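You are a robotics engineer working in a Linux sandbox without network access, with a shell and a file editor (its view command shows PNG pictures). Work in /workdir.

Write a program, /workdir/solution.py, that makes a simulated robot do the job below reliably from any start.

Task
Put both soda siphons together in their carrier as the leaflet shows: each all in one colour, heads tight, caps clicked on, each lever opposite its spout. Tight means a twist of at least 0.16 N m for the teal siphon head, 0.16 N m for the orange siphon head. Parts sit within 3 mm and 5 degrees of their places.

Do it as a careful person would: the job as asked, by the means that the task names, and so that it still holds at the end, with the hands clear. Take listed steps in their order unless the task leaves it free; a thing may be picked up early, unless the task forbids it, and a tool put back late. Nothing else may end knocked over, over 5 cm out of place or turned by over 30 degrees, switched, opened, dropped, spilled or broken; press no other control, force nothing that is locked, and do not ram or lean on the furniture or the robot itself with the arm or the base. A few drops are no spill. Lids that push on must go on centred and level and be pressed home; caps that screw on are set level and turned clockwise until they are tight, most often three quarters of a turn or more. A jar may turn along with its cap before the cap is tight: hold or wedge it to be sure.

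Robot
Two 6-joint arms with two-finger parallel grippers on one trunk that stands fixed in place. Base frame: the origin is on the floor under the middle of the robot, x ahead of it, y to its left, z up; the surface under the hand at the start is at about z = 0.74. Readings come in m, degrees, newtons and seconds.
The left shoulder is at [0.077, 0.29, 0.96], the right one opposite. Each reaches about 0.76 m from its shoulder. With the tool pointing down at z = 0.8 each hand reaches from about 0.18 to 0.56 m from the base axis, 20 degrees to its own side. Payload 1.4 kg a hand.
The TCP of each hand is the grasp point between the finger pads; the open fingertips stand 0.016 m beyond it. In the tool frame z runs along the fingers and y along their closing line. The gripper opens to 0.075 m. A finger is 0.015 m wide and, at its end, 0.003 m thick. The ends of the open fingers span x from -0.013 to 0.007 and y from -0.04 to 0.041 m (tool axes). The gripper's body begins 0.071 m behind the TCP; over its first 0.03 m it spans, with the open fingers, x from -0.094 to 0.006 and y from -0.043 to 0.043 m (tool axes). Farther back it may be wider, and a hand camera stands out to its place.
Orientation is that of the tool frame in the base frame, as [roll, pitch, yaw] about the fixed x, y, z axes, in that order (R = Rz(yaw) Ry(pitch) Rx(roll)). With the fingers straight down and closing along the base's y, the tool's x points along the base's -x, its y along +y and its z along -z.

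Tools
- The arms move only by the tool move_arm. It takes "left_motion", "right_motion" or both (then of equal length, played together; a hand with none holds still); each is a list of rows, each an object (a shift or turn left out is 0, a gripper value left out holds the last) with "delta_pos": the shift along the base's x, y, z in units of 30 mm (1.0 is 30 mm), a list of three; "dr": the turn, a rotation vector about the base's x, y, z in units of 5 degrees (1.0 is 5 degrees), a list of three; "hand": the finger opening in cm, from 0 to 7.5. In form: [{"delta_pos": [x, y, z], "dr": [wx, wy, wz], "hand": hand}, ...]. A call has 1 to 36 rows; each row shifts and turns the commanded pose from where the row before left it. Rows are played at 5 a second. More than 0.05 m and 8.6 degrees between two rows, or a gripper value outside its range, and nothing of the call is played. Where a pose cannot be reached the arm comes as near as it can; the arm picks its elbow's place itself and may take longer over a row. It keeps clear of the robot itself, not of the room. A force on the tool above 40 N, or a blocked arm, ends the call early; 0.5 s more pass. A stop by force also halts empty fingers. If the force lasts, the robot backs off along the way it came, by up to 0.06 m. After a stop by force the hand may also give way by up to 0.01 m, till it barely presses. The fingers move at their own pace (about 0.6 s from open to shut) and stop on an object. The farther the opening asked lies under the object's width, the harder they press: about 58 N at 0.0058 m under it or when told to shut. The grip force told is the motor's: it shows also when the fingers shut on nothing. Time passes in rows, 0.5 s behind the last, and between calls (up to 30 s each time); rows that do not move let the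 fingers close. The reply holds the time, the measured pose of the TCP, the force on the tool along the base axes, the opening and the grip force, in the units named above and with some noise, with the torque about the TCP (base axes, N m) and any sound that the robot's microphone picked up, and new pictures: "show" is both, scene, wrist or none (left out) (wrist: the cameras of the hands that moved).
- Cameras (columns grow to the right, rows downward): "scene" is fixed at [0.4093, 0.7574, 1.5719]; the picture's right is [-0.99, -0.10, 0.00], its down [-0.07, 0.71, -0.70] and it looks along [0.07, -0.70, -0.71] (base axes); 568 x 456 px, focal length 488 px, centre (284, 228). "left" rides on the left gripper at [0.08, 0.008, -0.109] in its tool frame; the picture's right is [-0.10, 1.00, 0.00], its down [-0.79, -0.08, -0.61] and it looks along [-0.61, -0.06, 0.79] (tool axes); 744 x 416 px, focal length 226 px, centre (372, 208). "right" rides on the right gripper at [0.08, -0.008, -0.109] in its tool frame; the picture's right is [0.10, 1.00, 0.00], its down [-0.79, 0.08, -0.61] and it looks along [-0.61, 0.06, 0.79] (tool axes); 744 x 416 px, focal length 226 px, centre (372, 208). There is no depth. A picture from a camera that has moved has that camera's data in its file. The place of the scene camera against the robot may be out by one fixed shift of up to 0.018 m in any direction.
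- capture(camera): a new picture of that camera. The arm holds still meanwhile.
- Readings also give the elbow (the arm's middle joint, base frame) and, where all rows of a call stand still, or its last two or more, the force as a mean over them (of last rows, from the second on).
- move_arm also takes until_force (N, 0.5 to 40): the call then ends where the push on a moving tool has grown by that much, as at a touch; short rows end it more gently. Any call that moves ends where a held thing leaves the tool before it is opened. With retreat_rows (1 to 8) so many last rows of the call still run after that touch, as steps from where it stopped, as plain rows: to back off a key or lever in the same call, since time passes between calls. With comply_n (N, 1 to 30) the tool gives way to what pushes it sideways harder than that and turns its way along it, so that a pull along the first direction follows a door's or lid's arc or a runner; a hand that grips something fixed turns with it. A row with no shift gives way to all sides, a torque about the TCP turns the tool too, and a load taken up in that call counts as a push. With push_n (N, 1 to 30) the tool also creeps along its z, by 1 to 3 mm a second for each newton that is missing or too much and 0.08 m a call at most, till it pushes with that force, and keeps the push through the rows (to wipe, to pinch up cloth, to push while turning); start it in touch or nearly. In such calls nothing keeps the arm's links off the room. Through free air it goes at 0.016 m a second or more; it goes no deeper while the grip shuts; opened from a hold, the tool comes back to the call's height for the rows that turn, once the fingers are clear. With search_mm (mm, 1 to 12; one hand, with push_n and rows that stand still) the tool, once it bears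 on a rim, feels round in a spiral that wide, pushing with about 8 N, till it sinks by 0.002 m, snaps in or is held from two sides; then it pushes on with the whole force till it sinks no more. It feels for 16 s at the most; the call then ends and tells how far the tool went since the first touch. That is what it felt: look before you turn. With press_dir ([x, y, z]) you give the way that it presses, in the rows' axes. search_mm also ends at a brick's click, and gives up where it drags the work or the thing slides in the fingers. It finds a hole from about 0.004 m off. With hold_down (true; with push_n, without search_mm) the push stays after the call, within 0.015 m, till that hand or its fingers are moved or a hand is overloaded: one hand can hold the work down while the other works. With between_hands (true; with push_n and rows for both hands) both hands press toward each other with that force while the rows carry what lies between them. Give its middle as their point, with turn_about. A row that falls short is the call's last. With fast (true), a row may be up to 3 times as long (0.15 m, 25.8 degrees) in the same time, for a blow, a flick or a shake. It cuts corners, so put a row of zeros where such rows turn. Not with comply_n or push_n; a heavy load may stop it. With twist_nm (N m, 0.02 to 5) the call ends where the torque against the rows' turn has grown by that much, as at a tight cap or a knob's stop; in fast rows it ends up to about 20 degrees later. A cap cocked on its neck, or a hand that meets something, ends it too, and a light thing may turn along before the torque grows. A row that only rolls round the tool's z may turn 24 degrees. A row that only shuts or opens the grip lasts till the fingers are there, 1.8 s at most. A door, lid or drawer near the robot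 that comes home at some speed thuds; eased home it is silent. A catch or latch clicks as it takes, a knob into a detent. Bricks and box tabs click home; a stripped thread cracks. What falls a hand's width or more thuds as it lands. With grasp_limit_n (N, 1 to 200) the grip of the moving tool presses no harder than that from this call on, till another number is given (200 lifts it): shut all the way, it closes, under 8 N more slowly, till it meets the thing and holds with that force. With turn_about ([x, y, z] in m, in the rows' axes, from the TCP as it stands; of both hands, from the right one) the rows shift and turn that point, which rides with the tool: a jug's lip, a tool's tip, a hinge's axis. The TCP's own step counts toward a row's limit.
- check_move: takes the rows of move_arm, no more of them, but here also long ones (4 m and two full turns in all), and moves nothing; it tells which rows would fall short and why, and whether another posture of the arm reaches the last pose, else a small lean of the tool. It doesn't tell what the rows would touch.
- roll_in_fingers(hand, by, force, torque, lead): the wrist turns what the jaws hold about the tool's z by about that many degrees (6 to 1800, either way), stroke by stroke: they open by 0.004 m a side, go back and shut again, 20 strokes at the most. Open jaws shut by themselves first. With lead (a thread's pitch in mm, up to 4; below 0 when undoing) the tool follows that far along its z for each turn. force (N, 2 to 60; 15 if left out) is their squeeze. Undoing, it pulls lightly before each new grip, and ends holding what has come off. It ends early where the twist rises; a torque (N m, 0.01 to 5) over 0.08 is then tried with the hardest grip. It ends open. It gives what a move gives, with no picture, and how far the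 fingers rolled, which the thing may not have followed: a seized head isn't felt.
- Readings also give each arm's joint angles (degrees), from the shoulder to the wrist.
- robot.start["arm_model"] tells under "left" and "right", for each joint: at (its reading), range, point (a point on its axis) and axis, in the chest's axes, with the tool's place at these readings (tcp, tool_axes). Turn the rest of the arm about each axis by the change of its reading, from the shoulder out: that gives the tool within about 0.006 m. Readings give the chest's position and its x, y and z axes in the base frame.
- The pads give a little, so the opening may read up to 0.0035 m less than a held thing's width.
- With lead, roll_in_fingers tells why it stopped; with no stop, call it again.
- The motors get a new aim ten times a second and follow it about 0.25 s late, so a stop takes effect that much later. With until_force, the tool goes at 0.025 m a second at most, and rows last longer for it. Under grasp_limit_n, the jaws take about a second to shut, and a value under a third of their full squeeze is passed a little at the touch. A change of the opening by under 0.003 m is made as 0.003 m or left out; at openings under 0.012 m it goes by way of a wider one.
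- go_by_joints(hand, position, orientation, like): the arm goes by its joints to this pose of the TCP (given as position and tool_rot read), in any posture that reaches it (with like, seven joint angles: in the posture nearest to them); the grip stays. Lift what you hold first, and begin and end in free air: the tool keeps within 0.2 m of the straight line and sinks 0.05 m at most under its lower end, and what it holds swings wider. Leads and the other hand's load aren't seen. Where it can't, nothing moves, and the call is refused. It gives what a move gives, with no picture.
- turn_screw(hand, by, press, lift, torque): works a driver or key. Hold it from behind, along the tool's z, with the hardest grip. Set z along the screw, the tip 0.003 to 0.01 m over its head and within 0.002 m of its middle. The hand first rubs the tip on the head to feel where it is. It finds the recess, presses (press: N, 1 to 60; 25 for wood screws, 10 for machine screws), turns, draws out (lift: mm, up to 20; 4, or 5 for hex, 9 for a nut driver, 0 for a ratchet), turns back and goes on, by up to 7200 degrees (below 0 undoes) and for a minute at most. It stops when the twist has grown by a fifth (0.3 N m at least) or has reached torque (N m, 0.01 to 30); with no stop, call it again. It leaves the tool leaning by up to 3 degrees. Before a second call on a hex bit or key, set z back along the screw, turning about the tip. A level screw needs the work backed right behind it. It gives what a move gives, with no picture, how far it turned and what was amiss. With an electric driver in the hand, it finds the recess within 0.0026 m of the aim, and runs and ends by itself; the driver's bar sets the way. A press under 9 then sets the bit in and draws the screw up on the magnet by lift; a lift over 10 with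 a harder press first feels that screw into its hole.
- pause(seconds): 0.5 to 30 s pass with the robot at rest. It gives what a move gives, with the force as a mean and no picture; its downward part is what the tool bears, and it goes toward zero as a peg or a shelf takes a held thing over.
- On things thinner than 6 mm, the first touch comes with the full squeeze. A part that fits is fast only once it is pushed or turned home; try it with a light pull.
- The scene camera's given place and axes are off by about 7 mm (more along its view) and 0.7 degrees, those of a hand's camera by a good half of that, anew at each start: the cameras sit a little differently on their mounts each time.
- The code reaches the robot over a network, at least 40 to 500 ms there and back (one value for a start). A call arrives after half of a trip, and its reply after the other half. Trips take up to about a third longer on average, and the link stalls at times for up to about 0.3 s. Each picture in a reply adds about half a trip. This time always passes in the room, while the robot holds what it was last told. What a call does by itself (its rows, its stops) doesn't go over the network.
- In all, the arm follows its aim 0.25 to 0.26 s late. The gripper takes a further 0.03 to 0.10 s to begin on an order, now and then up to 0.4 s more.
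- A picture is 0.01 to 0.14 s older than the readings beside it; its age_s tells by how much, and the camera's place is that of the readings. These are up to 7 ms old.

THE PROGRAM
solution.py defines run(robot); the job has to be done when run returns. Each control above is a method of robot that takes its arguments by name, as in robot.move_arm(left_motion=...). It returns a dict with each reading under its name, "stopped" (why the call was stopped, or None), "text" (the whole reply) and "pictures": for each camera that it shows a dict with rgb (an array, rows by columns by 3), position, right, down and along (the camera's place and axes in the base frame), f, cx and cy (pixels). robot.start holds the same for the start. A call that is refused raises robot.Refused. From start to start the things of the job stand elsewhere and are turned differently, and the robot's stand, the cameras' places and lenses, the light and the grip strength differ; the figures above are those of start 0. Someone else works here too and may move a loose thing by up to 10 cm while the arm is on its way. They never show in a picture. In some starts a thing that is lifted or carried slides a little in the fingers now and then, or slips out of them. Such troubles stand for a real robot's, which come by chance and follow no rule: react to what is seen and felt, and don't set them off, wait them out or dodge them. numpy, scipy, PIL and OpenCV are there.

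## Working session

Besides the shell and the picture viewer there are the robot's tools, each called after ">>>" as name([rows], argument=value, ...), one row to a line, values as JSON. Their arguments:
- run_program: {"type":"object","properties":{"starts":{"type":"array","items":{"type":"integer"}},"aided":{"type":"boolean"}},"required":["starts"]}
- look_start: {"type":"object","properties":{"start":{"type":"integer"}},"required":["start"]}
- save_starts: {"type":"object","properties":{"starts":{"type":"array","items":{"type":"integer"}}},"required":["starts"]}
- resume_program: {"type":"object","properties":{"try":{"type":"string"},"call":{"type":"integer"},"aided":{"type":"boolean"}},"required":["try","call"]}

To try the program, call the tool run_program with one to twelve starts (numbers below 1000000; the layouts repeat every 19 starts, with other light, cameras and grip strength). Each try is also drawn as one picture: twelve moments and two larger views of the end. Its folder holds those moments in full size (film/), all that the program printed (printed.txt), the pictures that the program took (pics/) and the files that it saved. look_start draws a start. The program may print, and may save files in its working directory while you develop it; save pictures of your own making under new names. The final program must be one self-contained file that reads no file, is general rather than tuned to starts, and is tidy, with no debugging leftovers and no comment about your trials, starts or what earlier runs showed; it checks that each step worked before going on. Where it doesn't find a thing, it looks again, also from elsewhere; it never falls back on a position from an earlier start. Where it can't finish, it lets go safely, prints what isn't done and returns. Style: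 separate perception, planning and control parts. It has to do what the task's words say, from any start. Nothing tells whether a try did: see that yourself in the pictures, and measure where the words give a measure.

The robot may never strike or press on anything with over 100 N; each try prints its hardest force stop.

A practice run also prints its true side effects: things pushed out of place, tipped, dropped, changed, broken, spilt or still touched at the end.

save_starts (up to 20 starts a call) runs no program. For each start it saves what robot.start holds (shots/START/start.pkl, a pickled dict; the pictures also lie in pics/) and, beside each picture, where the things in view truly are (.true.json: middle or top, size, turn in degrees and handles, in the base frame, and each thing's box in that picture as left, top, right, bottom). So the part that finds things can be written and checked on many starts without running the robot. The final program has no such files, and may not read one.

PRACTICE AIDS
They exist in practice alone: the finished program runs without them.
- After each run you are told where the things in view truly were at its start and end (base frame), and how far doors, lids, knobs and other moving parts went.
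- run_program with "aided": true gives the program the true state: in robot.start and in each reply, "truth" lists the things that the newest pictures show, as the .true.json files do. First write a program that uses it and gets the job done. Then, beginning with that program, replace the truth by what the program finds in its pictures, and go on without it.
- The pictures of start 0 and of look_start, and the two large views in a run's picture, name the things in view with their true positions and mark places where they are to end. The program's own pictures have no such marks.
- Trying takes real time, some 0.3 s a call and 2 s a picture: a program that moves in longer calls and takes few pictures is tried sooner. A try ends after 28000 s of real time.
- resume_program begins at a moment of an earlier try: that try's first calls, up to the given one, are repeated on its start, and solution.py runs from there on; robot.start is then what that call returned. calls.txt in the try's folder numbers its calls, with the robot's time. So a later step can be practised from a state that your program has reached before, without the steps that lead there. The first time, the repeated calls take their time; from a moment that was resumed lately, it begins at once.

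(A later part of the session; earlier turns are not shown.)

```bash
cd /workdir && cat src/job.py
```

```text
# ======================================================================================
# Control: moving through free air and looking about
# ======================================================================================

# Tool poses of the left hand that overlook the table from a safe height: x, y, bearing, tilt, roll.
LOOKOUTS = [(0.35, 0.25, -10, 6, 70), (0.37, 0.12, -30, 8, -15), (0.48, 0.14, -10, 30, 10), (0.48, 0.4, -5, 30, -20), (0.34, 0.35, 15, 6, -60)]


class Scout:
    """Both arms and all cameras, working on the estimate of the world."""

    def __init__(self, robot):
        self.robot, self.world = robot, World(robot.start)
        self.arms = {hand: Arm(robot, self.world, hand) for hand in self.world.hands.values()}

    def go(self, hand, goal, gap=None):
        """Takes a hand to a posture if there is a free way."""
        route = find_route(self.world, hand, goal, max(hand.gap, gap or 0))
        if route is not None and (gap is not None or span(hand.reading, goal) > 0.02):
            self.arms[hand].follow_route(route, gap)
        return route is not None

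    def park(self, hand):
        return self.go(hand, parking_posture(self.world, hand))

    def travel(self, hand, postures, gap=None):
        """Takes a hand to the first of these postures; the other hand makes way for all of them."""
        other, widest = self.world.other(hand), max(hand.gap, gap or 0)
        if not np.isfinite(postures).all():
            return False
        crowded = min(clearance(hand, postures, widest, other.bodies()) - clearance(hand, postures, widest, [])) < -0.01
        return not crowded and self.go(hand, postures[0], gap) or self.park(other) and self.go(hand, postures[0], gap)

    def watch(self, hand, points, **wishes):
        """Takes a hand's camera to where it sees the points."""
        goal = find_viewpoint(self.world, hand, points, **wishes)
        return goal is not None and self.go(hand, goal)

    def look(self, name, with_fingers=False):
        picture = self.robot.capture(camera=name)['pictures'][name]
        return self.world.take_in(self.world.view_of(name, picture), with_fingers)

    def find(self, things, views, near=None):
        """Seeks in so many of the latest views those of the things that are unknown or were missed.

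        Returns the points where one of them may be, though the views don't settle it.
        """
        world = self.world
        finder, new, hints = Finder(world, world.views[-views:]), [], []
        for thing in [thing for thing in things if thing.missed or not thing.found]:
            hints += finder.find(thing, near)
            new += [thing] * thing.found
        for tube in world.tubes:
            if world.stand in new and not tube.found and not tube.upset:
                tube.reset(world.stand.T @ tube.berths[0][1], six((0.3 * MM, 0.3 * MM, 0), (DEG, DEG, 0)), Thing.SNUG, world.stand)
        for rider in [thing for thing in world.known() if any(support in new for support in thing.supports())]:
            rider.missed = False
        for view in finder.views if new else []:
            world.fit(view, new)
        return hints

    def tour(self, hand, wanted, scatter=0.0):
        """Looks over the hand's half of the table, seeking the wanted things in each picture."""
        sign = 1 if hand.side == 'left' else -1
        for k, lookout in enumerate(LOOKOUTS):
            x, y, bearing, tilt, roll = self.world.chance.normal(lookout, scatter * np.array([0.03, 0.06, 15, 6, 15]))
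            goal = hand.readings_for(tool_pose((x, sign * y, 0.99 + 0.03 * scatter), sign * bearing * DEG, tilt * DEG, sign * roll * DEG))
            if (np.isfinite(strain(goal)) and clearance(hand, goal[None], 0.075, obstacles_for(self.world, hand))[0] > 0.015
                    and self.travel(hand, goal[None], (0.075, 0.03)[k % 2])):
                self.look(hand.side, with_fingers=not scatter)
                for hint in self.find(wanted, 3)[:scatter > 0]:
                    self.glance(hint, nearest=0.22, least_drop=40 * DEG)
                    self.find(wanted, 2)
                if not scatter:
                    self.world.table_edge = Finder(self.world, self.world.views).table_edge() or self.world.table_edge
                elif all(thing.found for thing in wanted):
                    return
        self.park(hand)

    def survey(self):
        """Finds the big things first and learns the arms' errors from them, then finds the small ones."""
        world = self.world
        big = [world.carrier, *world.bottles, world.stand]
        for name in ('scene', *world.hands):
            self.look(name, with_fingers=True)
            world.table_edge = Finder(world, world.views).table_edge() or world.table_edge
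            self.find(big, 3)
        for hand in self.arms:
            self.tour(hand, big)
        self.look('scene')
        self.find(big, World.MEMORY)
        world.go_over()
        world.leaflet.reset(Finder(world, world.views).leaflet_pose(), np.zeros(6), Thing.SLIDES)
        wanted = [thing for thing in world.things if thing.kind != 'tube']
        self.find(wanted, World.MEMORY)
        for hand in self.arms:
            wanted = [thing for thing in wanted if not thing.found]
            if wanted:
                self.tour(hand, wanted, scatter=1.0)

    def empty_hands(self, point):
        """The hands that hold nothing, the one whose arm stands nearer to a point first."""
        return sorted((hand for hand in self.arms if self.world.load_of(hand) is None), key=lambda hand: norm(point - hand.foot.T[:3, 3]))

    def glance(self, point, **wishes):
        """Looks at a point from somewhere new, with an empty hand's camera if one can get there."""
        for hand in self.empty_hands(point):
            if self.watch(hand, np.array([point]), varied=True, **wishes):
                return self.look(hand.side)
        return self.look('scene')

    def check_spin(self, thing, views, least=0.0):
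        """Turns a head or cap to where its spout or lever shows in the latest views, if it is off by `least` or more.

        Views from its side tell little and are left out. Returns whether the others show it clearly.
        """
        telling = [view for view in self.world.views[-views:] if abs(unit(view.camera.T[:3, 3] - thing.middle) @ thing.T[:3, 1]) < 0.75]
        error, clear = Finder(self.world, telling).spin_error(thing)
        thing.put(thing.T @ turn('z', error * (abs(error) >= least)), thing.parent)
        return clear

    def read_spin(self, thing):
        self.look('scene')
        for views in (2, 3, 4):
            self.glance(carry(thing.T, thing.shape.solids[-1].skin.mean(0)), least_drop=50 * DEG)
            if self.check_spin(thing, views):
                break

    def shows_in(self, part, support, seat, cameras):
        """Whether a part can be seen at about a seat in its support."""
        top = carry(seat, part.shape.skin.max(0) * UP)
        part.reset(seat, np.zeros(6), Thing.LOOSE if part.kind in ('bottle', 'seal') else Thing.SNUG, support)
        part.loosen(six((0.7 * MM, 0.7 * MM, 1.5 * MM), DEG), pose(top))
        sightings = [self.look(name).get(part) for name in cameras]
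        for _ in range(2):
            if not any(sighting and sighting.proves for sighting in sightings):
                sightings.append(self.glance(top).get(part))
        part.missed = not any(sighting and sighting.proves for sighting in sightings)
        return not part.missed

    def search(self, thing):
        """Seeks a thing that is unknown or was missed: in the holes nearby, around its last place, then all over the table."""
        world, last, hints = self.world, thing.middle, []
        for support, place in [(thing.parent, inverse(thing.parent.T) @ thing.T)] if thing.supports() else thing.berths:
            if support in world.known() and norm((support.T @ place)[:2, 3] - last[:2]) < 0.06:
                if self.shows_in(thing, support, support.T @ place, ()):
                    return None if thing.kind in ROUND else self.read_spin(thing)
                thing.lose()
        for name in ('scene', *world.hands):
            self.look(name)
        for looks in range(3, 8) if thing.found or thing.upset else ():
            if looks > 3:
                self.glance(hints[0] if hints and looks % 2 else last, nearest=0.25, least_drop=40 * DEG)
            hints = self.find([thing], looks, near=(last, 0.14 + 0.04 * (looks - 3)))
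            if thing.found:
                break
            thing.upset = True
        for hand in self.empty_hands(last) * 2:
            if not thing.found:
                self.tour(hand, [thing], scatter=1.0)
        thing.upset |= thing.found
        if thing.found and thing.kind in HANDLING and thing.kind != 'bottle':
            self.look_closer(thing)
        if not thing.found:
            raise Setback(f'the {thing.name} is nowhere to be seen')

    def look_closer(self, part):
        """Finds a small part anew from nearby; from afar, its ways to rest look much alike."""
        point, part.found = part.middle, False
        for drop in (25 * DEG, 50 * DEG):
            self.glance(point, least_drop=drop)
        self.find([part], 5, near=(point, 0.05))

    def review(self, things):
        """Searches for those of the things that are in doubt, each after what it stands on."""
        for thing in things:
            for each in (*thing.supports()[::-1], thing):
                if (each.missed or not each.found) and each.parent not in self.arms:
                    self.search(each)


# ======================================================================================
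# Control: taking things and putting them down
# ======================================================================================

# For each kind of part: the grip's force in N, how much that may squash it, and how high it is lifted.
HANDLING = {'bottle': (40, 5 * MM, 0.063), 'seal': (1.5, 9 * MM, 0.04), 'tube': (20, 5 * MM, 0.075),
            'head': (40, 5 * MM, 0.045), 'pin': (25, 5 * MM, 0.04), 'cap': (25, 5 * MM, 0.04)}


class Handler(Scout):
    """Moves loose parts."""

    def hover(self, hand, tool, rise, gap=None):
        """Takes a hand to straight above a pose."""
        self.arms[hand].reset_command()
        if not self.travel(hand, hand.readings_for(shift(z=[rise, 0]) @ tool), gap):
            raise Setback(f'the {hand.name} finds no free way')
        self.arms[hand].clear_height = tool[2, 3] + rise

    def rise(self, hand):
        """Lifts a hand straight up from among the things, as far as it reaches. An empty finger that snags is drawn back first."""
        arm = self.arms[hand]
        heights = np.linspace(arm.clear_height - hand.T[2, 3], 0, 12)
        reached = np.isfinite(strain(hand.readings_for(shift(z=heights) @ hand.T), DEG))
        if reached.any() and heights[reached][0] > 5 * MM:
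            low, high = hand.T, shift(z=heights[reached][0]) @ hand.T
            arm.glide(high)
            if high[2, 3] - hand.T[2, 3] > 0.014 and not arm.shut:
                for tool in (shift(z=3 * MM) @ low, shift(z=3 * MM) @ low @ shift(z=-0.035), high @ shift(z=-0.035)):
                    arm.glide(tool)

    def check_sight(self, hand, *things):
        """Looks with a hand's camera, and makes sure that the things are still where they are believed."""
        self.arms[hand].check_grip()
        for load in self.world.loads():
            load.shake(3 if load.missed else 0.3)
        self.look(hand.side)
        for thing in things:
            if thing.missed:
                raise Setback(f"the {thing.name} isn't where it was")

    def approach(self, part, leg):
        """Brings the fingers to a part. Returns False if it turns out to lie too far from where the leg was planned."""
        hand, arm = leg.hand, self.arms[leg.hand]
        grasp = inverse(part.T) @ leg.tool

        def target(height=0.0):
            return shift(z=height) @ off_table(part.T @ grasp, leg.gap)

        self.hover(hand, leg.tool, leg.rise, leg.gap)
        for thing in (part, *part.supports()):
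            thing.shake()
        self.check_sight(hand, part, *part.supports())
        if (abs(mismatch(leg.tool, part.T @ grasp)) > six(0.01, 8 * DEG)).any():
            return False
        arm.trim(shift(z=leg.rise) @ part.T @ grasp, six((3 * MM, 3 * MM, 12 * MM), 4 * DEG), pulses=5)
        delicate = leg.makeshift or hand.reading[2] < Arm.STRETCHED
        arm.glide(target(0.012 if delicate else 0.005))
        self.check_sight(hand)
        arm.trim(target(), six(MM, 2 * DEG))
        if delicate:
            part.shake()
            self.check_sight(hand, part)
            arm.trim(target(), six(MM, 2.5 * DEG), pulses=6)
        return (abs(mismatch(hand.T, target())) < six(4 * MM, 8 * DEG)).all()

    def take(self, part, leg):
        """Gets hold of a part and lifts it. The fingers centre it, and in a proper grasp they square it up."""
        hand, (force, squash, _) = leg.hand, HANDLING[part.kind]
        if not self.approach(part, leg):
            return self.rise(hand)
        for squeeze in ((7, 20) if part.kind == 'head' else (min(force, 7),)) if leg.makeshift else (force,):
            self.arms[hand].fingers(0, squeeze)
        if hand.gap < 2 * MM or not (leg.makeshift or -squash < hand.gap - leg.width < 2 * MM):
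            part.lose()
            raise Setback(f'the fingers missed the {part.name}')
        held = inverse(hand.T) @ part.T
        if leg.makeshift:
            held = shift(y=-(held @ leg.grasp)[1, 3]) @ held
        else:
            nearest = held[:3, 3] - (held[:3, 3] @ held[:3, 2]) * held[:3, 2]
            squaring = np.cross(held[:3, 2], held[:3, 2] * (1, 0, 1))
            held = shift(y=-nearest[1]) @ about(nearest, displacement(six(0, squaring))) @ held
            if part.kind == 'cap' and leg.firm:
                held = held @ turn('z', wrap((heading(held[1]) - FLATS[0]) * len(FLATS)) / len(FLATS))
        part.reset(hand.T @ held, np.zeros(6), Thing.IN_GRIP, hand)
        part.firm = leg.firm
        part.shake(3 if leg.makeshift else 1)
        if leg.makeshift:
            self.draw_in(hand, part)
        self.rise(hand)
        self.check_sight(hand, part)

    def draw_in(self, hand, part):
        """Draws a pinched part nearer, just above the table if there is room, so that it is easier to reach should it slip."""
        inward = unit((hand.foot.T[:3, 3] - part.middle) * (1, 1, 0))
        tools = pose(np.outer([0.01, 0.02, 0.03, 0.04], inward) + 0.007 * UP) @ hand.T
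        obstacles = [(shape, T, margin + 0.008) for shape, T, margin in obstacles_for(self.world, hand)]
        if (clearance(hand, hand.readings_for(tools), hand.gap, obstacles, part) > 2 * MM).all():
            self.arms[hand].glide(tools[-1], free=False)

    def release(self, hand, part, support, play):
        part.attach(support, play)
        self.arms[hand].fingers(hand.gap + OPENING)
< truncated lines 286-471 >
...   self.look_at_joint(hand, joint, observer)
        kicks = arm.kicks
        for _ in range(8):
            left = joint.offset()[2] - (joint.depth - 0.005)
            if left < 0.7 * MM:
                break
            arm.pulse(np.eye(6)[1] * min(left, 0.003) / norm(arc))
        arm.kicks = kicks  # kicks that met the base teach nothing about the joints
        if joint.depth > 0.015 or part.kind == 'cap':
            self.look_at_joint(hand, joint, observer)
        if joint.offset()[2] > joint.depth - (0.8 if part.kind == 'seal' else 2.5) * MM:
            raise Setback(f"the {part.name} doesn't go in")
        if abs(joint.offset()[5]) > 2.8 * DEG and part.kind == 'cap':
            raise Setback(f"the {part.name}'s lever isn't opposite the spout yet")

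    def push_home(self, hand, joint, observer):
        """Lowers a part that has entered, and presses it where it needs that."""
        arm, kind = self.arms[hand], joint.part.kind
        if kind == 'cap':
            arm.fingers(0, 50)
            arm.heard = ''
            for force in (18, 22, 26):
                with contextlib.suppress(Setback):
                    arm.press(force)
                joint.fast = 'snap' in arm.heard
                if joint.fast or joint.part.parent is not hand:
                    return
        elif kind == 'head':
            arm.press(5)
        elif kind == 'tube':
            arm.glide(joint.tool(joint.depth - 0.022), step=0.005, free=False)
            self.look_at_joint(hand, joint, observer)
            if joint.offset()[2] > joint.depth - 0.012 or joint.part.lean > ASKEW:
                raise Setback(f'the {joint.part.name} sticks')
        for _ in range(2):
            if joint.offset()[2] > 2.5 * MM and kind not in ('cap', 'head'):
                arm.glide(joint.tool(0), step=0.004 + 0.03 * joint.offset()[2], free=False)
        self.check_sight(hand)
        if joint.offset()[2] > 6.5 * MM:
            raise Setback(f'the {joint.part.name} stops short of its seat')

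    def confirm(self, joint, cameras):
        """Looks whether a part that is no longer held sits in its seat."""
        part, kind = joint.part, joint.part.kind
        top, seat = part.shape.skin.max(0) * UP, joint.seat()
        if self.shows_in(part, joint.base, seat @ turn('z', joint.offset()[5]), cameras):
            aside, height = norm((carry(part.T, top) - carry(joint.seat(), top))[:2]), joint.offset()[2]
            allowed = {'bottle': 5, 'cap': 0.8}.get(kind, 2.5) * MM
            joint.confirmed = aside < 3 * MM and height < allowed and part.lean < 0.7 * ASKEW
        joint.confirmed |= joint.fast
        if joint.confirmed:
            part.play = Thing.LOOSE if kind == 'seal' else Thing.SNUG
            play = 1.0 if kind in ('bottle', 'head') else 0.3
            part.expect(joint.seat(), six((play * MM, play * MM, (1.3 if kind == 'head' else 0.3) * MM), (play * DEG, play * DEG, 1)), joint.base)
        return joint.confirmed

    def fit(self, joint):
        """Brings a part to its base and puts it home."""
        part = joint.part
        joint.tries, joint.confirmed = joint.tries + 1, False
        self.review([joint.base, part])
        if part.parent is joint.base and self.confirm(joint, ()):
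            return
        for load in self.world.loads():
            if load is not part or joint.tries % 3 == 0:
                self.put_aside(load)
        self.review([part])
        hand = self.bring(part, joint.goals, joint.rises)
        for thing in (joint.base, *joint.base.supports()):
            thing.shake()
        self.check_sight(hand, part, joint.base, *joint.base.supports())
        observer = self.call_observer(hand, joint)
        self.line_up(hand, joint, observer)
        self.enter(hand, joint, observer)
        self.push_home(hand, joint, observer)
        self.release(hand, part, joint.base, Thing.LOOSE)
        self.arms[hand].clear_height = hand.T[2, 3] + 0.04
        self.rise(hand)
        if not self.confirm(joint, [hand.side, observer]):
            raise Setback(f"the {part.name} doesn't sit in its place")
        if part.kind == 'cap' and self.check_spin(part, 2) and abs(joint.offset()[5]) > 5 * DEG:
            print(f"Not done: the {part.name} has locked with its lever not quite opposite the spout")


# ======================================================================================
# The job: screwing a head on
# ======================================================================================

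class Thread:
    """A head on its bottle, and what is known of the turning so far."""
    PITCH, FOOT, SEAT = 0.003, 0.154, 0.145

    def __init__(self, joint):
        self.joint, self.head, self.bottle = joint, joint.part, joint.base
        self.turned, self.free_torques, self.hard_strokes, self.hard_turn = 0.0, [], 0, 0.0
        self.faced = False

    def height(self):
        return (inverse(self.bottle.T) @ self.head.T)[2, 3]

    def tight(self):
        """The head is down on its seat, and has gone on resisting while the bottle was pressed into its pocket."""
        return self.hard_strokes >= 2 or self.hard_turn > 500 * DEG

    def advance(self, angle):
        """Moves the head's estimate by a clockwise turn."""
        sink = np.clip(self.PITCH * angle / (2 * math.pi), 0, max(self.height() - self.SEAT, 0))
        self.head.put(self.head.T @ turn('z', -angle) @ shift(z=-sink), self.bottle)
        self.head.loosen(six((0.2 * MM, 0.2 * MM, 0.1 * MM + 0.6 * sink), 0.3 * DEG), self.head.T)
        self.bottle.loosen(six((0.7 * MM, 0.7 * MM, 0), (0.2 * DEG, 0.2 * DEG, 0)), self.bottle.T)
        self.bottle.parent.shake()
        self.turned += angle


class Step:
    def __init__(self, name, colour, done, action):
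        self.name, self.colour, self.done, self.action, self.tries = name, colour, done, action, 0


def open_steps(steps):
    """The steps that aren't done, less those whose work a later step has already covered."""
    return [step for k, step in enumerate(steps) if not any(later.done() for later in steps[k:] if later.colour == step.colour)]


class Assembler(Fitter):
    """Takes the leaflet's steps in their order."""
    TRIES, PATIENCE = 8, 4000  # for each step, and seconds for the whole job

    def swing_to(self, sweep, bearing):
        """Takes the open fingers around the head to a bearing, and shuts them on it."""
        hand, arm, head = sweep.hand, self.arms[sweep.hand], sweep.head
        now = sweep.bearing()
        if norm(hand.T[:3, 3] - sweep.tool(now)[:3, 3]) > 0.012 or not sweep.last - 0.2 < now < sweep.first + 0.2:
            self.hover(hand, sweep.tool(bearing), 0.035, Sweep.OPEN + 0.01)
            self.check_sight(hand, head)
            arm.trim(sweep.tool(bearing, 0.035), six((3 * MM, 3 * MM, 12 * MM), 4 * DEG), pulses=5)
            arm.glide(sweep.tool(bearing, 0.003))
        else:
            arm.reset_command()
            way = eased(3 + int(abs(bearing - now) / (6 * DEG)))
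            arm.run(hand.readings_for(sweep.tool(now + (bearing - now) * way, 0.001 + 0.005 * np.sin(math.pi * way) ** 0.5)))
        self.check_sight(hand, head, head.parent)
        arm.trim(sweep.tool(bearing), six((1.5 * MM, 1.5 * MM, 1.2 * MM), (2.5 * DEG, 2.5 * DEG, 5 * DEG)))
        arm.fingers(0, 40)
        if not 22 * MM < hand.gap < 36 * MM:
            raise Setback(f'the fingers missed the {head.name}')

    def stroke(self, thread, sweep, angle, push, exactly=False):
        """Turns the head clockwise by an angle while pushing down. Returns the torque about the upright at the end."""
        hand, arm = sweep.hand, self.arms[sweep.hand]
        leeway = np.clip((sweep.first - sweep.last - abs(angle)) / 2, 0, 12 * DEG)  # at some bearings, the shutting fingers turn the head
        self.swing_to(sweep, (sweep.first + sweep.last + angle) / 2 + self.world.chance.uniform(-leeway, leeway))
        start, way = sweep.bearing(), eased(4 + int(abs(angle) / (5 * DEG)))
        end = np.clip(start - angle, sweep.last - 2 * DEG, sweep.first + 2 * DEG)
        rows = np.arange(len(way))
        pushes = np.minimum(push * np.minimum((rows + 1) / 4, 1), 10 + 2.5 * rows[::-1])
        try:
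            torque = arm.bear_down(hand.readings_for(sweep.tool(start + (end - start) * way)), pushes)
            if exactly:
                arm.trim(sweep.tool(end), six(2 * MM, (2.5 * DEG, 2.5 * DEG, DEG)), pulses=5)
        finally:
            thread.advance(start - sweep.bearing())
        arm.fingers(Sweep.OPEN)
        return torque

    def sweep_for(self, thread):
        self.review([thread.head])
        sweep = find_sweep(self.world, thread.head)
        if sweep is None:
            raise Setback(f'no hand can turn the {thread.head.name}')
        other = self.world.other(sweep.hand)
        postures = sweep.hand.readings_for(sweep.tool(np.linspace(sweep.first, sweep.last, 9)))
        if clearance(sweep.hand, postures, Sweep.OPEN, other.bodies()).min() < 0.035:
            self.park(other)
        return sweep

    def tighten(self, thread):
        """Screws the head down stroke by stroke. Pushing down wedges the bottle against turning along."""
        sweep = self.sweep_for(thread)
        while not thread.tight():
            thread.joint.fast = thread.height() < thread.FOOT - 1.5 * MM
            if thread.turned > 500 * DEG and not thread.joint.fast:
                thread.turned, thread.joint.confirmed = 0.0, False
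                raise Setback(f"the {thread.head.name}'s thread doesn't take")
            if thread.turned > 2200 * DEG:
                raise Setback(f"the {thread.head.name} doesn't get tight")
            hard, before = thread.height() < thread.SEAT + 1.5 * MM or thread.turned > 1150 * DEG, thread.turned
            torque = self.stroke(thread, sweep, sweep.first - sweep.last, 20 if hard else 8)
            if not hard:
                thread.free_torques.append(torque)
            elif thread.height() < thread.SEAT + 1.2 * MM:
                thread.hard_turn += thread.turned - before
                thread.hard_strokes += torque > np.median(thread.free_torques or [0.1]) + 0.08
        thread.joint.place = shift(z=thread.SEAT)
        thread.head.expect(thread.joint.seat(), six(0.3 * MM, (0.3 * DEG, 0.3 * DEG, 1)), thread.bottle)

    def face_front(self, thread):
        """Turns the tight head on, with its bottle, till the spout points to the carrier's front."""
        head, carrier = thread.head, self.world.carrier
        for rounds_left in range(6, -1, -1):
            for hand in self.arms:
                self.rise(hand)
            self.read_spin(head)
            ahead = wrap(heading(head.T[:2, 0]) - heading(carrier.T[:2, 0] * -np.sign(carrier.T[0, 0])))
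            if abs(ahead) < (2.2 if rounds_left > 3 else 3) * DEG or not rounds_left:
                break
            angle, sweep = (ahead + 25 * DEG) % (2 * math.pi) - 25 * DEG, self.sweep_for(thread)
            for strokes in range(math.ceil(abs(angle) / (sweep.first - sweep.last)), 0, -1):
                before = thread.turned
                self.stroke(thread, sweep, angle / strokes, 2, exactly=strokes == 1)
                angle -= thread.turned - before
        thread.faced = True

    def clear_the_way(self):
        """Moves those parts elsewhere that would be hard to get at once the siphons stand in the carrier."""
        world = self.world
        siphons = [(part.shape, world.carrier.T @ shift(0, y, POCKET_FLOOR + z), 0) for y in (POCKET_Y, -POCKET_Y)
                   for part, z in ((world.bottles[0], 0), (world.heads[0], Thread.SEAT))]
        for part in (*world.seals, *world.heads, *world.pins, *world.caps):
            for _ in range(4):
                for load in world.loads():
                    self.put_aside(load)
                self.review([part])
                leg = any_take(world, part, siphons)
                if leg is not None and not leg.shaky:
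                    break
                self.take_anyhow(part)

    def steps(self):
        """The leaflet's steps: what each is called, which siphon it is for, a test of whether it is done, and the action."""
        world = self.world
        seals, tubes, pins = (sorted(pair, key=lambda part: -part.T[1, 3]) for pair in (world.seals, world.tubes, world.pins))
        side = np.sign(world.carrier.T[1, 1])
        joints = ([Joint(bottle, world.carrier, shift(0, side * y, POCKET_FLOOR), 33, 63, 0.8) for bottle, y in zip(world.bottles, (POCKET_Y, -POCKET_Y))]
                  + [Joint(*pair, shift(z=0.148), 7, 35, 0.35) for pair in zip(seals, world.bottles)]
                  + [Joint(*pair, shift(z=0.033), 130, 155, 0.4) for pair in zip(tubes, world.bottles)]
                  + [Joint(*pair, shift(z=Thread.FOOT), 9, 50, 0.45) for pair in zip(world.heads, world.bottles)]
                  + [Joint(*pair, shift(z=0.036), 20, 45, 0.35) for pair in zip(pins, world.heads)]
                  + [Joint(*pair, shift(z=0.0463), 9.5, 45, 0.35) for pair in zip(world.caps, world.heads)])
        steps = []
        for k, joint in enumerate(joints):
            colour = world.bottles[k % 2].colour
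            steps.append(Step(f'fitting the {joint.part.kind}', colour, joint.made, functools.partial(self.fit, joint)))
            if joint.part.kind == 'head':
                thread = Thread(joint)
                steps += [Step('tightening the head', colour, thread.tight, functools.partial(self.tighten, thread)),
                          Step('turning the spout to the front', colour, lambda thread=thread: thread.faced, functools.partial(self.face_front, thread))]
        return steps

    def attempt(self, action, recovering):
        """Returns whether an action went through without a setback."""
        try:
            if recovering:
                self.recover()
            action()
            return True
        except (Setback, ValueError) as setback:
            print(f'Setback: {setback}')
            return False

    def leave(self):
        """Puts down what is still held, and takes the hands clear."""
        for hand in self.arms:
            self.rise(hand)
        for load in self.world.loads():
            self.put_aside(load)
        for hand in self.arms:
            self.park(hand)

    def work(self):
        went_well = any(self.attempt(self.survey, k > 0) for k in range(3))
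        went_well = any(self.attempt(self.clear_the_way, k > 0 or not went_well) for k in range(3))
        steps = self.steps()
        while (step := next(iter(open_steps(steps)), None)) and step.tries < self.TRIES and self.world.clock < self.PATIENCE:
            step.tries += 1
            went_well = self.attempt(step.action, not went_well)
        any(self.attempt(self.leave, k > 0 or not went_well) for k in range(3))
        for step in open_steps(steps):
            print(f'Not done: {step.name} of the {step.colour} siphon')


def run(robot):
    Assembler(robot).work()
```

```bash
cd /workdir && sed -n 284,475p src/job.py
```

```text
        part.attach(support, play)
        self.arms[hand].fingers(hand.gap + OPENING)

    def set_down(self, part, leg):
        """Puts a held part on the table; one that has shifted out of sight is let go a little higher."""
        hand, arm = leg.hand, self.arms[leg.hand]

        def target(height=0.0):
            return shift(z=height) @ off_table(shift(z=MM) @ leg.place @ inverse(part.T) @ hand.T, hand.gap + OPENING)

        self.hover(hand, leg.tool, leg.rise)
        self.check_sight(hand)
        arm.glide(target(6 * MM), free=not part.missed)
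        self.check_sight(hand)
        if not part.missed:
            arm.trim(target(), six((5 * MM, 5 * MM, 1.2 * MM), (1.5 * DEG, 1.5 * DEG, 4 * DEG)), part.middle, pulses=8)
        drop = carry(leg.place, part.shape.solids[0].skin)[:, 2].min() - TABLE
        landing = pose((part.middle - carry(leg.place, part.shape.middle)) * (1, 1, 0) - drop * UP) @ leg.place
        self.release(hand, part, None, Thing.SLIDES)
        part.reset(landing, 2 * Thing.SLIDES + (abs(landing[2, 2]) < 0.5) * six(0.2 * MM, DEG), Thing.SLIDES)
        part.upset = True
        self.rise(hand)
        self.check_sight(hand, part)

    def put_aside(self, part):
        """Sets a held part down on a free spot of the table."""
        tables = table_poses(self.world, part)
        for drop in (0, 0.008, 0.02) if tables else ():
            leg = Transfer(self.world, part, shift(z=drop) @ np.concatenate(tables), (0, 0.045)).best_leg()
            if leg is not None:
                return self.set_down(part, leg)
        raise Setback(f'there is nowhere to put the {part.name} down')

    def rake(self, part, tube):
        """Draws a part along the table with the foot of a dip tube, and finds it again."""
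        world = self.world
        self.review([tube])
        hand = self.bring(tube, lambda: rake_poses(*rake_line(world, part)), lambda: (HANDLING['tube'][2], 0.045))
        arm = self.arms[hand]
        for height in (0.012, 0.0):
            part.shake()
            self.check_sight(hand, tube, part)
            self.look('scene')
            start, end = rake_line(world, part)
            arm.trim(pose(start + height * UP - tube.T[:3, 3]) @ hand.T, six(1.5 * MM, 5 * DEG), tube.T[:3, 3], pulses=8)
        tools = pose(np.linspace(0, end - tube.T[:3, 3], 12)) @ hand.T
        free = clearance(hand, hand.readings_for(tools), hand.gap, obstacles_for(world, hand, [part]), tube) > 2 * MM
        part.lose()
        for tool in tools[np.logical_and.accumulate(free)][-1:]:
            arm.glide(tool, step=0.005, free=False)
        arm.glide(pose(0.01 * unit(start - end) + 0.004 * UP) @ hand.T, free=False)
        self.rise(hand)
        self.search(part)
        self.put_aside(tube)
        self.look_closer(part)
        self.review([part])

    def take_anyhow(self, part):
        """Takes a part that lies awkwardly on the table, by whatever hold can be had; for want of a fair one, rakes it instead."""
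        world, on_table = self.world, part.parent is None
        leg = any_take(world, part) if on_table else None
        tubes = [tube for tube in world.tubes if tube.parent not in world.bottles]
        if (leg is None or leg.shaky) and on_table and tubes and part.kind not in ('bottle', 'tube'):
            return self.rake(part, min(tubes, key=lambda tube: norm(tube.middle - part.middle)))
        if leg is None:
            part.missed = True
            raise Setback(f'no hand can get at the {part.name}')
        self.take(part, leg)

    def bring(self, part, goals, rises):
        """Gets hold of a part so that it can go to one of the goals, and hovers with it over that one."""
        for _ in range(10):
            held = part.parent in self.arms
            if part.kind == 'cap' and not held and abs(part.T[2, 2]) > 0.5:
                self.read_spin(part)
            leg = next_leg(self.world, part, goals(), rises())
            if leg is None:
                (self.put_aside if held else self.take_anyhow)(part)
            elif not held:
                self.take(part, leg)
            elif not leg.at_goal:
                self.set_down(part, leg)
            else:
                self.hover(leg.hand, leg.tool, leg.rise)
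                return leg.hand
        raise Setback(f'there is no way to bring the {part.name} to its place')

    def recover(self):
        """After a setback, makes sure of what the hands still hold, and lifts them from among the things."""
        next(iter(self.arms.values())).wait(1.5)
        for hand, arm in self.arms.items():
            with contextlib.suppress(Setback):
                arm.check_grip()
            if arm.shut and self.world.load_of(hand) is None:
                arm.fingers(max(arm.opening, hand.gap + 0.008))
            with contextlib.suppress(Setback):
                self.rise(hand)


# ======================================================================================
# The job: fitting a part to its base
# ======================================================================================

ASKEW = 12 * DEG


class Joint:
    """How a part sits on its base: where, how deep in, how high above that it is clear, and how nearly it must be aimed."""

    def __init__(self, part, base, place, depth, rise, aim):
        self.part, self.base, self.place = part, base, place
        self.depth, self.rise, self.aim = depth * MM, rise * MM, aim * MM
        self.confirmed = False  # the part was seen in its seat
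        self.fast = False  # it has clicked on, or its thread has taken: it must not be lifted again
        self.tries = 0
        part.berths.append((base, place))

    def made(self):
        part = self.part
        return self.fast or self.confirmed and part.found and part.parent is self.base and not part.missed and part.lean < ASKEW

    def goals(self):
        return self.base.T @ self.place @ turn('z', SPINS[:1 if self.part.kind == 'cap' else None])

    def rises(self):
        """How high the part must be lifted from where it is, and from how high it comes down on its base."""
        return self.rise if self.part.parent is self.base else HANDLING[self.part.kind][2], self.rise

    def seat(self, height=0.0):
        """The part's pose at a height above its home; all but caps may keep the turn that they have."""
        T = self.base.T @ self.place
        spin = 0 if self.part.kind == 'cap' else heading((inverse(T) @ self.part.T)[:2, 0])
        return T @ turn('z', spin) @ shift(z=height)

    def tool(self, height):
        """The pose of the hand that holds the part there."""
        return self.seat(height) @ inverse(self.part.T) @ self.part.parent.T

    def offset(self):
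        """Where the part is, seen from its seat."""
        return mismatch(np.eye(4), inverse(self.seat()) @ self.part.T)


class Fitter(Handler):
    """Fits parts together."""

    def call_observer(self, hand, joint):
        """Brings the other hand's camera to see the joint from the side. Returns the name of the camera that watches."""
        other, seated = self.world.other(hand), hand.readings_for(joint.tool(0))
        points = carry(joint.seat(), np.outer([0.004, 0.008, 0.012], UP) + joint.depth * UP)
        watched = self.watch(other, points, across=unit((points[0] - hand.camera.T[:3, 3]) * (1, 1, 0)),
                             also_clear=hand.bodies(seated) if np.isfinite(seated).all() else (), varied=joint.tries > 1)
        return other.side if watched else 'scene'

    def look_at_joint(self, hand, joint, observer):
        self.check_sight(hand, joint.part, joint.base)
        self.look(observer)
        if joint.part.missed and observer != 'scene':
            raise Setback(f'the {joint.part.name} has shifted in the fingers')
        if joint.part.kind == 'tube' and any(seal.parent is joint.base and seal.lean > ASKEW for seal in self.world.seals):
            raise Setback('the seal sits askew')
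        if joint.part.kind == 'cap':
            self.check_spin(joint.base, 5)
            self.check_spin(joint.part, 2, least=8 * DEG)

    def line_up(self, hand, joint, observer):
        """Holds the part square to its base, a little above the hole."""
        arm, height = self.arms[hand], joint.depth + 0.012
        arm.glide(joint.tool(height))
        for _ in range(2):
            self.look_at_joint(hand, joint, observer)
            turned = abs(joint.offset()[3:]).max()
            arm.trim(joint.tool(height), six((2 * MM, 2 * MM, 4 * MM), 1.2 * DEG), joint.part.T[:3, 3], pulses=8)
            if turned < 5 * DEG:
                break
        arm.glide(joint.tool(joint.depth + 0.006), step=0.004)

    def enter(self, hand, joint, observer):
        """Aims the part at its hole along the arc that the shoulder alone will give, then lowers it along that arc."""
        arm, part = self.arms[hand], joint.part
        tolerance = six((joint.aim, joint.aim, 1.5 * MM), (2.2 * DEG, 2.2 * DEG, 1.3 * DEG if part.kind == 'cap' else 5 * DEG))
        for looks in range(6):
            arc = joint_twists(hand.frames(hand.reading), joint.seat(joint.depth)[:3, 3])[:3, 1]
            start, axes = pose(-unit(arc) * 3.5 * MM) @ joint.tool(joint.depth), along(np.zeros(3), arc)[:3, :3]
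            if looks and abs(arm.error(start, part.T[:3, 3], tolerance, axes)[0]).max() < 1.2 + 0.2 * looks:
                break
            arm.trim(start, tolerance, part.T[:3, 3], axes, pulses=14)
            self.look_at_joint(hand, joint, observer)
        kicks = arm.kicks
        for _ in range(8):
            left = joint.offset()[2] - (joint.depth - 0.005)
            if left < 0.7 * MM:
```

```bash
cd /workdir && cat src/debug.py
```

```text
# ---- development only
import pickle, time, traceback, sys, os, json
np.set_printoptions(precision=2, suppress=True, linewidth=200)
DEV = json.load(open('/workdir/dev.json'))
class Log:
    f = open('log.txt', 'w', buffering=1); data = open('log.pkl', 'wb'); calls = 0; clock = 0; depth = 0; worker = None; looks = 0; t0 = time.time()
def note(*a): print(f'{Log.calls:4d} {Log.clock:6.1f} ' + '  ' * Log.depth + ' '.join(str(x) for x in a), file=Log.f)
def record(*a): pickle.dump((Log.calls, *a), Log.data); Log.data.flush()
def mmdeg(v): return np.array2string(np.asarray(v) / six(MM, DEG), precision=1, floatmode='fixed')
def snapshot(k):
    w = k.world; frames = [w.cameras['scene'], *w.things, *w.hands.values()]
    return dict(x=w.belief.x.copy(), P=w.belief.P.copy(), balances=w.balances, edge=w.table_edge,
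                things=[dict(local=t.local, parent=None if t.parent is None else frames.index(t.parent), found=t.found, missed=t.missed, upset=t.upset, firm=t.firm, play=t.play) for t in w.things],
                steps=[(st.tries, {n: v for n, v in st.action.args[0].__dict__.items() if not isinstance(v, (Thing, Joint))}, w.things.index(getattr(st.action.args[0], 'part', w.carrier))) for st in getattr(k, 'all_steps', [])],
                cams={n: c.local for n, c in w.cameras.items()},
                hands={s: dict(reading=h.reading, causes=h.causes, gap=h.gap, last_way=h.last_way) for s, h in w.hands.items()},
                arms={h.side: {n: np.copy(v) if isinstance(v, np.ndarray) else v for n, v in a.__dict__.items() if n not in ('robot', 'world', 'hand')} for h, a in k.arms.items()})
def restore(k, s):
    w = k.world; frames = [w.cameras['scene'], *w.things, *w.hands.values()]
    w.belief.x, w.belief.P, w.balances = s['x'].copy(), s['P'].copy(), s['balances']
    w.table_edge = s.get('edge', -0.7)
    for t, d in zip(w.things, s['things']):
        t.__dict__.update(d); t.parent = None if d['parent'] is None else frames[d['parent']]
    for n, c in w.cameras.items(): c.local = s['cams'][n]
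    for st, (tries, d, i) in zip(k.steps() if s.get('steps') else [], s.get('steps', [])):
        st.tries = tries; st.action.args[0].__dict__.update(d)
        if hasattr(st.action.args[0], 'part'): st.action.args[0].part = w.things[i]
    for n, h in w.hands.items():
        h.__dict__.update(s['hands'][n]); k.arms[h].__dict__.update({a: b for a, b in s['arms'][n].items() if a != 'burden' and not (a in ('leads', 'kicks') and abs(b).max() < 0.2)})
def records(run):
    f = open(f'/workdir/runs/{run}/log.pkl', 'rb')
    while True:
        try: yield pickle.load(f)
        except Exception: return
class Spy:
    def __init__(s, robot): s.robot, s.start, s.Refused, s.truth = robot, robot.start, robot.Refused, None
    def __getattr__(s, name):
        def call(**k):
            if time.time() - Log.t0 > float(DEV.get('cap', 7000)) or time.process_time() > 900: note('TIMECAP'); raise SystemExit
            out = getattr(s.robot, name)(**k)
            Log.calls += 1; Log.clock = out.get('clock', Log.clock); s.truth = out.get('truth', s.truth)
            extra = [l for l in out['text'].split('\n') if l and not l.startswith(('left_', 'right_', 'chest', 'clock', 'left joints', 'right joints', 'stops so far'))]
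            extra = [l for l in extra if not l.startswith('truth')]
            if extra and name != 'capture': note('  TEXT', extra)
            record('call', name, k, {n: v for n, v in out.items() if n != 'pictures'})
            return out
        return call
def traced(cls, name, say=lambda *a, **k: '', after=None):
    f = getattr(cls, name)
    def g(*a, **k):
        s = say(*a, **k)
        if s is not None: note(name, s)
        Log.depth += s is not None
        try: r = f(*a, **k)
        except Setback as e:
            if not hasattr(e, 'told'): e.told = 1; note('SETBACK', e)
            raise
        finally: Log.depth -= s is not None
        if after: after(r, *a, **k)
        return r
    setattr(cls, name, g)
def legsay(k, part, leg): return f'{part.name} {leg.hand.side} lean {math.degrees(math.acos(-leg.grasp[2, 2])):.0f} at {leg.place[:3, 3]} q {np.round(leg.hand.readings_for(leg.tool) / DEG)}'
_view_of = World.view_of
def view_of(w, name, picture):
    v = _view_of(w, name, picture); v.picture = picture; return v
World.view_of = view_of
_track = World.track
def track(w, view):
    before = snapshot(Log.worker); c0 = view.camera.T; T0 = {t: inverse(c0) @ t.T for t in w.known()}
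    r = _track(w, view)
    record('look', view.name, before, w.belief.x.copy(), {**view.picture, 'rgb': cv2.imencode('.png', view.picture['rgb'])[1]})
    c1 = view.camera.T
    jump = lambda t: norm(carry(T0[t], t.shape.middle) - carry(inverse(c1), t.middle)) / MM
    note('look', view.name, 'cam', '%.1fmm %.2fdeg' % (norm(c1[:3, 3] - c0[:3, 3]) / MM, norm(rotation_vector(c1 @ inverse(c0))) / DEG),
         ' '.join(f'{t.colour[0]}{t.kind}:{s.length:.0f}/{10 * min(s.coloured, .94):.0f}{10 * min(s.edged, .94):.0f}' + (f'^{jump(t):.1f}' if jump(t) > 1 else '') for t, s in r.items() if s.length > 25),
         *[f'MISSED:{t.name}' for t in w.known() if t.missed])
    return r
World.track = track
_run, _pulse = Arm.run, Arm.pulse
def run_(a, path, *x, **k):
    q0 = a.hand.reading; leads = a.leads.copy(); _run(a, path, *x, **k)
    record('run', a.hand.side, q0, path, a.hand.reading, leads, a.burden[2])
    note('run', a.hand.side, len(path), 'rows miss', np.round((a.hand.reading - path[-1]) / DEG, 1), mmdeg(mismatch(forward(path[-1]), forward(a.hand.reading))))
def pulse_(a, turns):
    q0 = a.hand.reading; kicks = a.kicks.copy(); _pulse(a, turns)
    record('pulse', a.hand.side, q0, turns, a.hand.reading, kicks, a.leads.copy(), a.burden[2])
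    if DEV.get('pulses'): note('pulse', turns / DEG, '->', (a.hand.reading - q0) / DEG)
Arm.run, Arm.pulse = run_, pulse_
_trim = Arm.trim
def trim_(a, tool, tolerance, point=None, axes=np.eye(3), **k):
    n = Log.calls; held = np.zeros(3) if point is None else carry(inverse(a.hand.T), point)
    e = lambda: mmdeg(a.error(tool, carry(a.hand.T, held), tolerance, axes)[0] * tolerance)
    e0 = e(); r = _trim(a, tool, tolerance, point, axes, **k); note('trim', Log.calls - n, 'calls', e0, '->', e(), r); return r
Arm.trim = trim_
traced(Arm, 'fingers', lambda *a, **k: None, lambda r, a, *x, **k: note('fingers', x, f'{a.hand.gap / MM:.1f}'))
traced(Handler, 'take', legsay); traced(Handler, 'set_down', legsay); traced(Handler, 'recover'); traced(Handler, 'draw_in'); traced(Handler, 'rake', lambda k, p, t: f'{p.name} at {p.middle} {p.T[:3, 0]}', lambda r, k, p, t: note('raked to', p.middle, p.T[:3, 2])); traced(Handler, 'put_aside'); traced(Handler, 'take_anyhow', lambda k, p: p.name)
traced(Scout, 'shows_in', lambda k, p, s, *a: f'{p.name} in {s.name}', lambda r, *a: note('shows', r))
traced(Scout, 'search', lambda k, t: t.name); traced(Scout, 'look_closer', lambda k, t: f'{t.middle} {t.T[:3, 2]}', lambda r, k, t: note('closer', t.found, t.middle, t.T[:3, 2])); traced(Scout, 'park', lambda k, h: h.side); traced(Scout, 'survey', after=lambda r, k: compare(k))
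traced(Scout, 'watch', lambda k, h, *a, **kw: h.side, lambda r, k, h, p, **kw: note('watching', r, 'from', (h.camera.T[:3, 3] - p.mean(0)) / MM))
traced(Finder, 'candidates', lambda *a: None, lambda r, f, t, *a: note('find', t.name, [f'{a:.2f}/{math.degrees(angle_between(T[:3, 2], UP)):.0f}' for T, a, v in r], r[0][0][:3, 3] if r else None))
traced(Finder, 'streaks', lambda *a: None, lambda r, f, t, *a: note('streaks', f'{r[0][1]:.2f}', carry(r[0][0], t.shape.middle)))
traced(Finder, 'trial', lambda *a: None, lambda r, f, t, T, v: note('trial', f'{r:.2f}', T[:3, 2]))
traced(Fitter, 'look_at_joint', lambda *a: None, lambda r, k, h, j, *a: note('OFFSET', mmdeg(j.offset()), '+-', mmdeg(j.part.doubt(j.base, j.part.T[:3, 3]))))
traced(Fitter, 'line_up', lambda k, h, j, *a: f'{h.side} q {np.round(h.reading / DEG)}')
traced(Fitter, 'enter', lambda *a: '', lambda r, k, h, j, *a: note('entered', mmdeg(j.offset())))
traced(Fitter, 'push_home', lambda *a: '', lambda r, k, h, j, *a: note('home', mmdeg(j.offset())))
traced(Fitter, 'confirm', lambda *a: '', lambda r, k, j, *a: note('confirmed', r, mmdeg(j.offset()), [(t['centre'], t['tilt'], t['yaw'], t['foot_top_z'][0]) for t in k.robot.truth or [] if t['name'].endswith(j.part.kind) and norm(np.array(t['centre'][:2]) - j.part.T[:2, 3]) < 0.045]))
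traced(Assembler, 'stroke', lambda *a, **kw: None, lambda r, k, t, s, angle, push, **kw: note('STROKE', f'{angle / DEG:.0f} push {push} Mz {r:.2f} turned {t.turned / DEG:.0f} height {t.height() / MM:.1f} spin {heading(t.head.T[:2, 0]) / DEG:.0f}', yaws(k, t.head.colour)))
traced(Assembler, 'sweep_for', lambda *a: None, lambda s, *a: note('sweep', s.hand.side, s.first / DEG, s.last / DEG))
_check_spin = Scout.check_spin
def check_spin(k, t, n, **kw):
    T = t.T; r = _check_spin(k, t, n, **kw); d = heading((inverse(T) @ t.T)[:2, 0]) / DEG
    note('RESPUN', t.name, round(d, 1), 'now', round((heading(t.T[:2, 0]) / DEG + 270) % 360 - 180, 1), r, yaws(k, t.colour))
    return r
Scout.check_spin = check_spin
def yaws(k, colour): return [(t['name'].split()[-1], t['yaw'], t['foot_top_z'][0]) for t in k.robot.truth or [] if t['name'].startswith(colour)]
def compare(k): note('FOUND', f'edge {k.world.table_edge:.3f} vs {k.world.carrier.T[1, 3] - 0.64:.3f}', *[f'{t.colour[0]}{t.kind}' + (np.array2string(t.middle[:2], precision=3) if t.found else '??') for t in k.world.things])
_steps = Assembler.steps
def steps_(k):
    if not hasattr(k, 'all_steps'): k.all_steps = _steps(k)
    return k.all_steps
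Assembler.steps = steps_
_attempt = Assembler.attempt
def attempt_(k, action, recovering):
    f = getattr(action, 'func', action); a = getattr(action, 'args', ()); what = a and (getattr(a[0], 'part', None) or a[0].head)
    name = f.__name__ + (' ' + what.name if what else '')
    if f.__name__ == 'g': name = 'survey'
    if name in ('survey', 'clear_the_way') and DEV.get('resume'): return True
    record('step', name, snapshot(k)); note('STEP', name)
    if DEV.get('stop') and DEV['stop'].replace('_', ' ') in name: raise SystemExit
    def action(action=action):
        try: action()
        except ValueError: note('VALUEERROR', traceback.format_exc()); raise
    Log.depth = 1; r = _attempt(k, action, recovering); Log.depth = 0; Log.last = name
    Log.setbacks = getattr(Log, 'setbacks', 0) + (not r)
    if Log.setbacks >= int(DEV.get('setbacks', 99)): raise SystemExit
    return r
Assembler.attempt = attempt_
START = os.getcwd().split('start')[-1]
def wanted(option, kind): return f'{START}:{kind}' in DEV.get(option, '').split(',')
_take = Handler.take
def take_(k, part, leg):
    _take(k, part, leg)
    if part.parent not in k.arms: return
    if wanted('spin', part.kind) and not hasattr(Log, 'spun'):
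        Log.spun = True; note('SPINNING'); part.put(part.T @ turn('z', 14 * DEG), part.parent)
    if wanted('drop', part.kind) and not hasattr(Log, 'dropped' + part.kind):
        setattr(Log, 'dropped' + part.kind, 1); arm, hand = k.arms[leg.hand], leg.hand; gap = arm.grip_gap; note('DROPPING', part.name)
        if part.kind == 'tube': arm.glide(shift(-0.02, 0.09 * np.sign(hand.T[1, 3] - k.world.carrier.T[1, 3])) @ hand.T)
        else: arm.glide(shift(z=0.03) @ hand.T)
        arm.fingers(hand.gap + 0.01); arm.fingers(0, 20); arm.grip_gap = gap; arm.check_grip()
Handler.take = take_
_init = Scout.__init__
def init_(k, robot):
    Log.worker = k; _init(k, robot)
Scout.__init__ = init_
def resumed(robot):
    """The assembler as it was at that call of that run."""
    name, call = DEV['resume'].split(':'); call = int(call); start = snap = None
    for r in records(name):
        if r[1] == 'start': start = r[2]
        if r[0] <= call and r[1] in ('look', 'step', 'mark'): snap = r[3] if r[1] == 'look' else r[-1]; at = r[0]
    now, robot.start = robot.start, start; record('start', start)
    k = Assembler(robot); restore(k, snap); Log.calls, Log.clock = call, now['clock']; robot.truth = now.get('truth')
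    note('RESUMED', name, call, 'snapshot of', at, [np.round((h.joints_in(now) - h.reading) / DEG, 1) for h in k.arms])
    return k
def mark(k, label=''): note('MARK', label); record('mark', label, snapshot(k))
def truth(k, *names):
    for t in k.robot.truth or []:
        if any(n in t['name'] for n in names): note('TRUTH', t['name'], t['centre'], 'yaw', t['yaw'], 'tilt', t['tilt'], t['foot_top_z'], {n: v for n, v in t.items() if n not in ('name', 'centre', 'yaw', 'tilt', 'foot_top_z', 'size')})
_main = run
def run(robot):
    t0 = time.time(); robot = Spy(robot); note('BEGIN', time.strftime('%X'), os.getcwd(), 'layout', int(START) % 19 if START.isdigit() else START)
    try:
        if DEV.get('resume'): k = resumed(robot)
        else: record('start', robot.start); k = None
        if DEV.get('script'): exec(open('/workdir/' + DEV['script']).read(), globals()); script(k or Assembler(robot))
        elif k: k.work()
        else: _main(robot)
    except SystemExit: pass
    except Exception:
        s = traceback.format_exc(); note(s); print(s[-200:])
    note('END', time.strftime('%X'))
    print(f'{getattr(Log, "last", 0)}: {Log.calls} calls, {Log.clock:.0f} s, real {time.time() - t0:.0f} s, cpu {time.process_time():.0f} s, {__import__("resource").getrusage(0).ru_maxrss // 1024} MB')
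```

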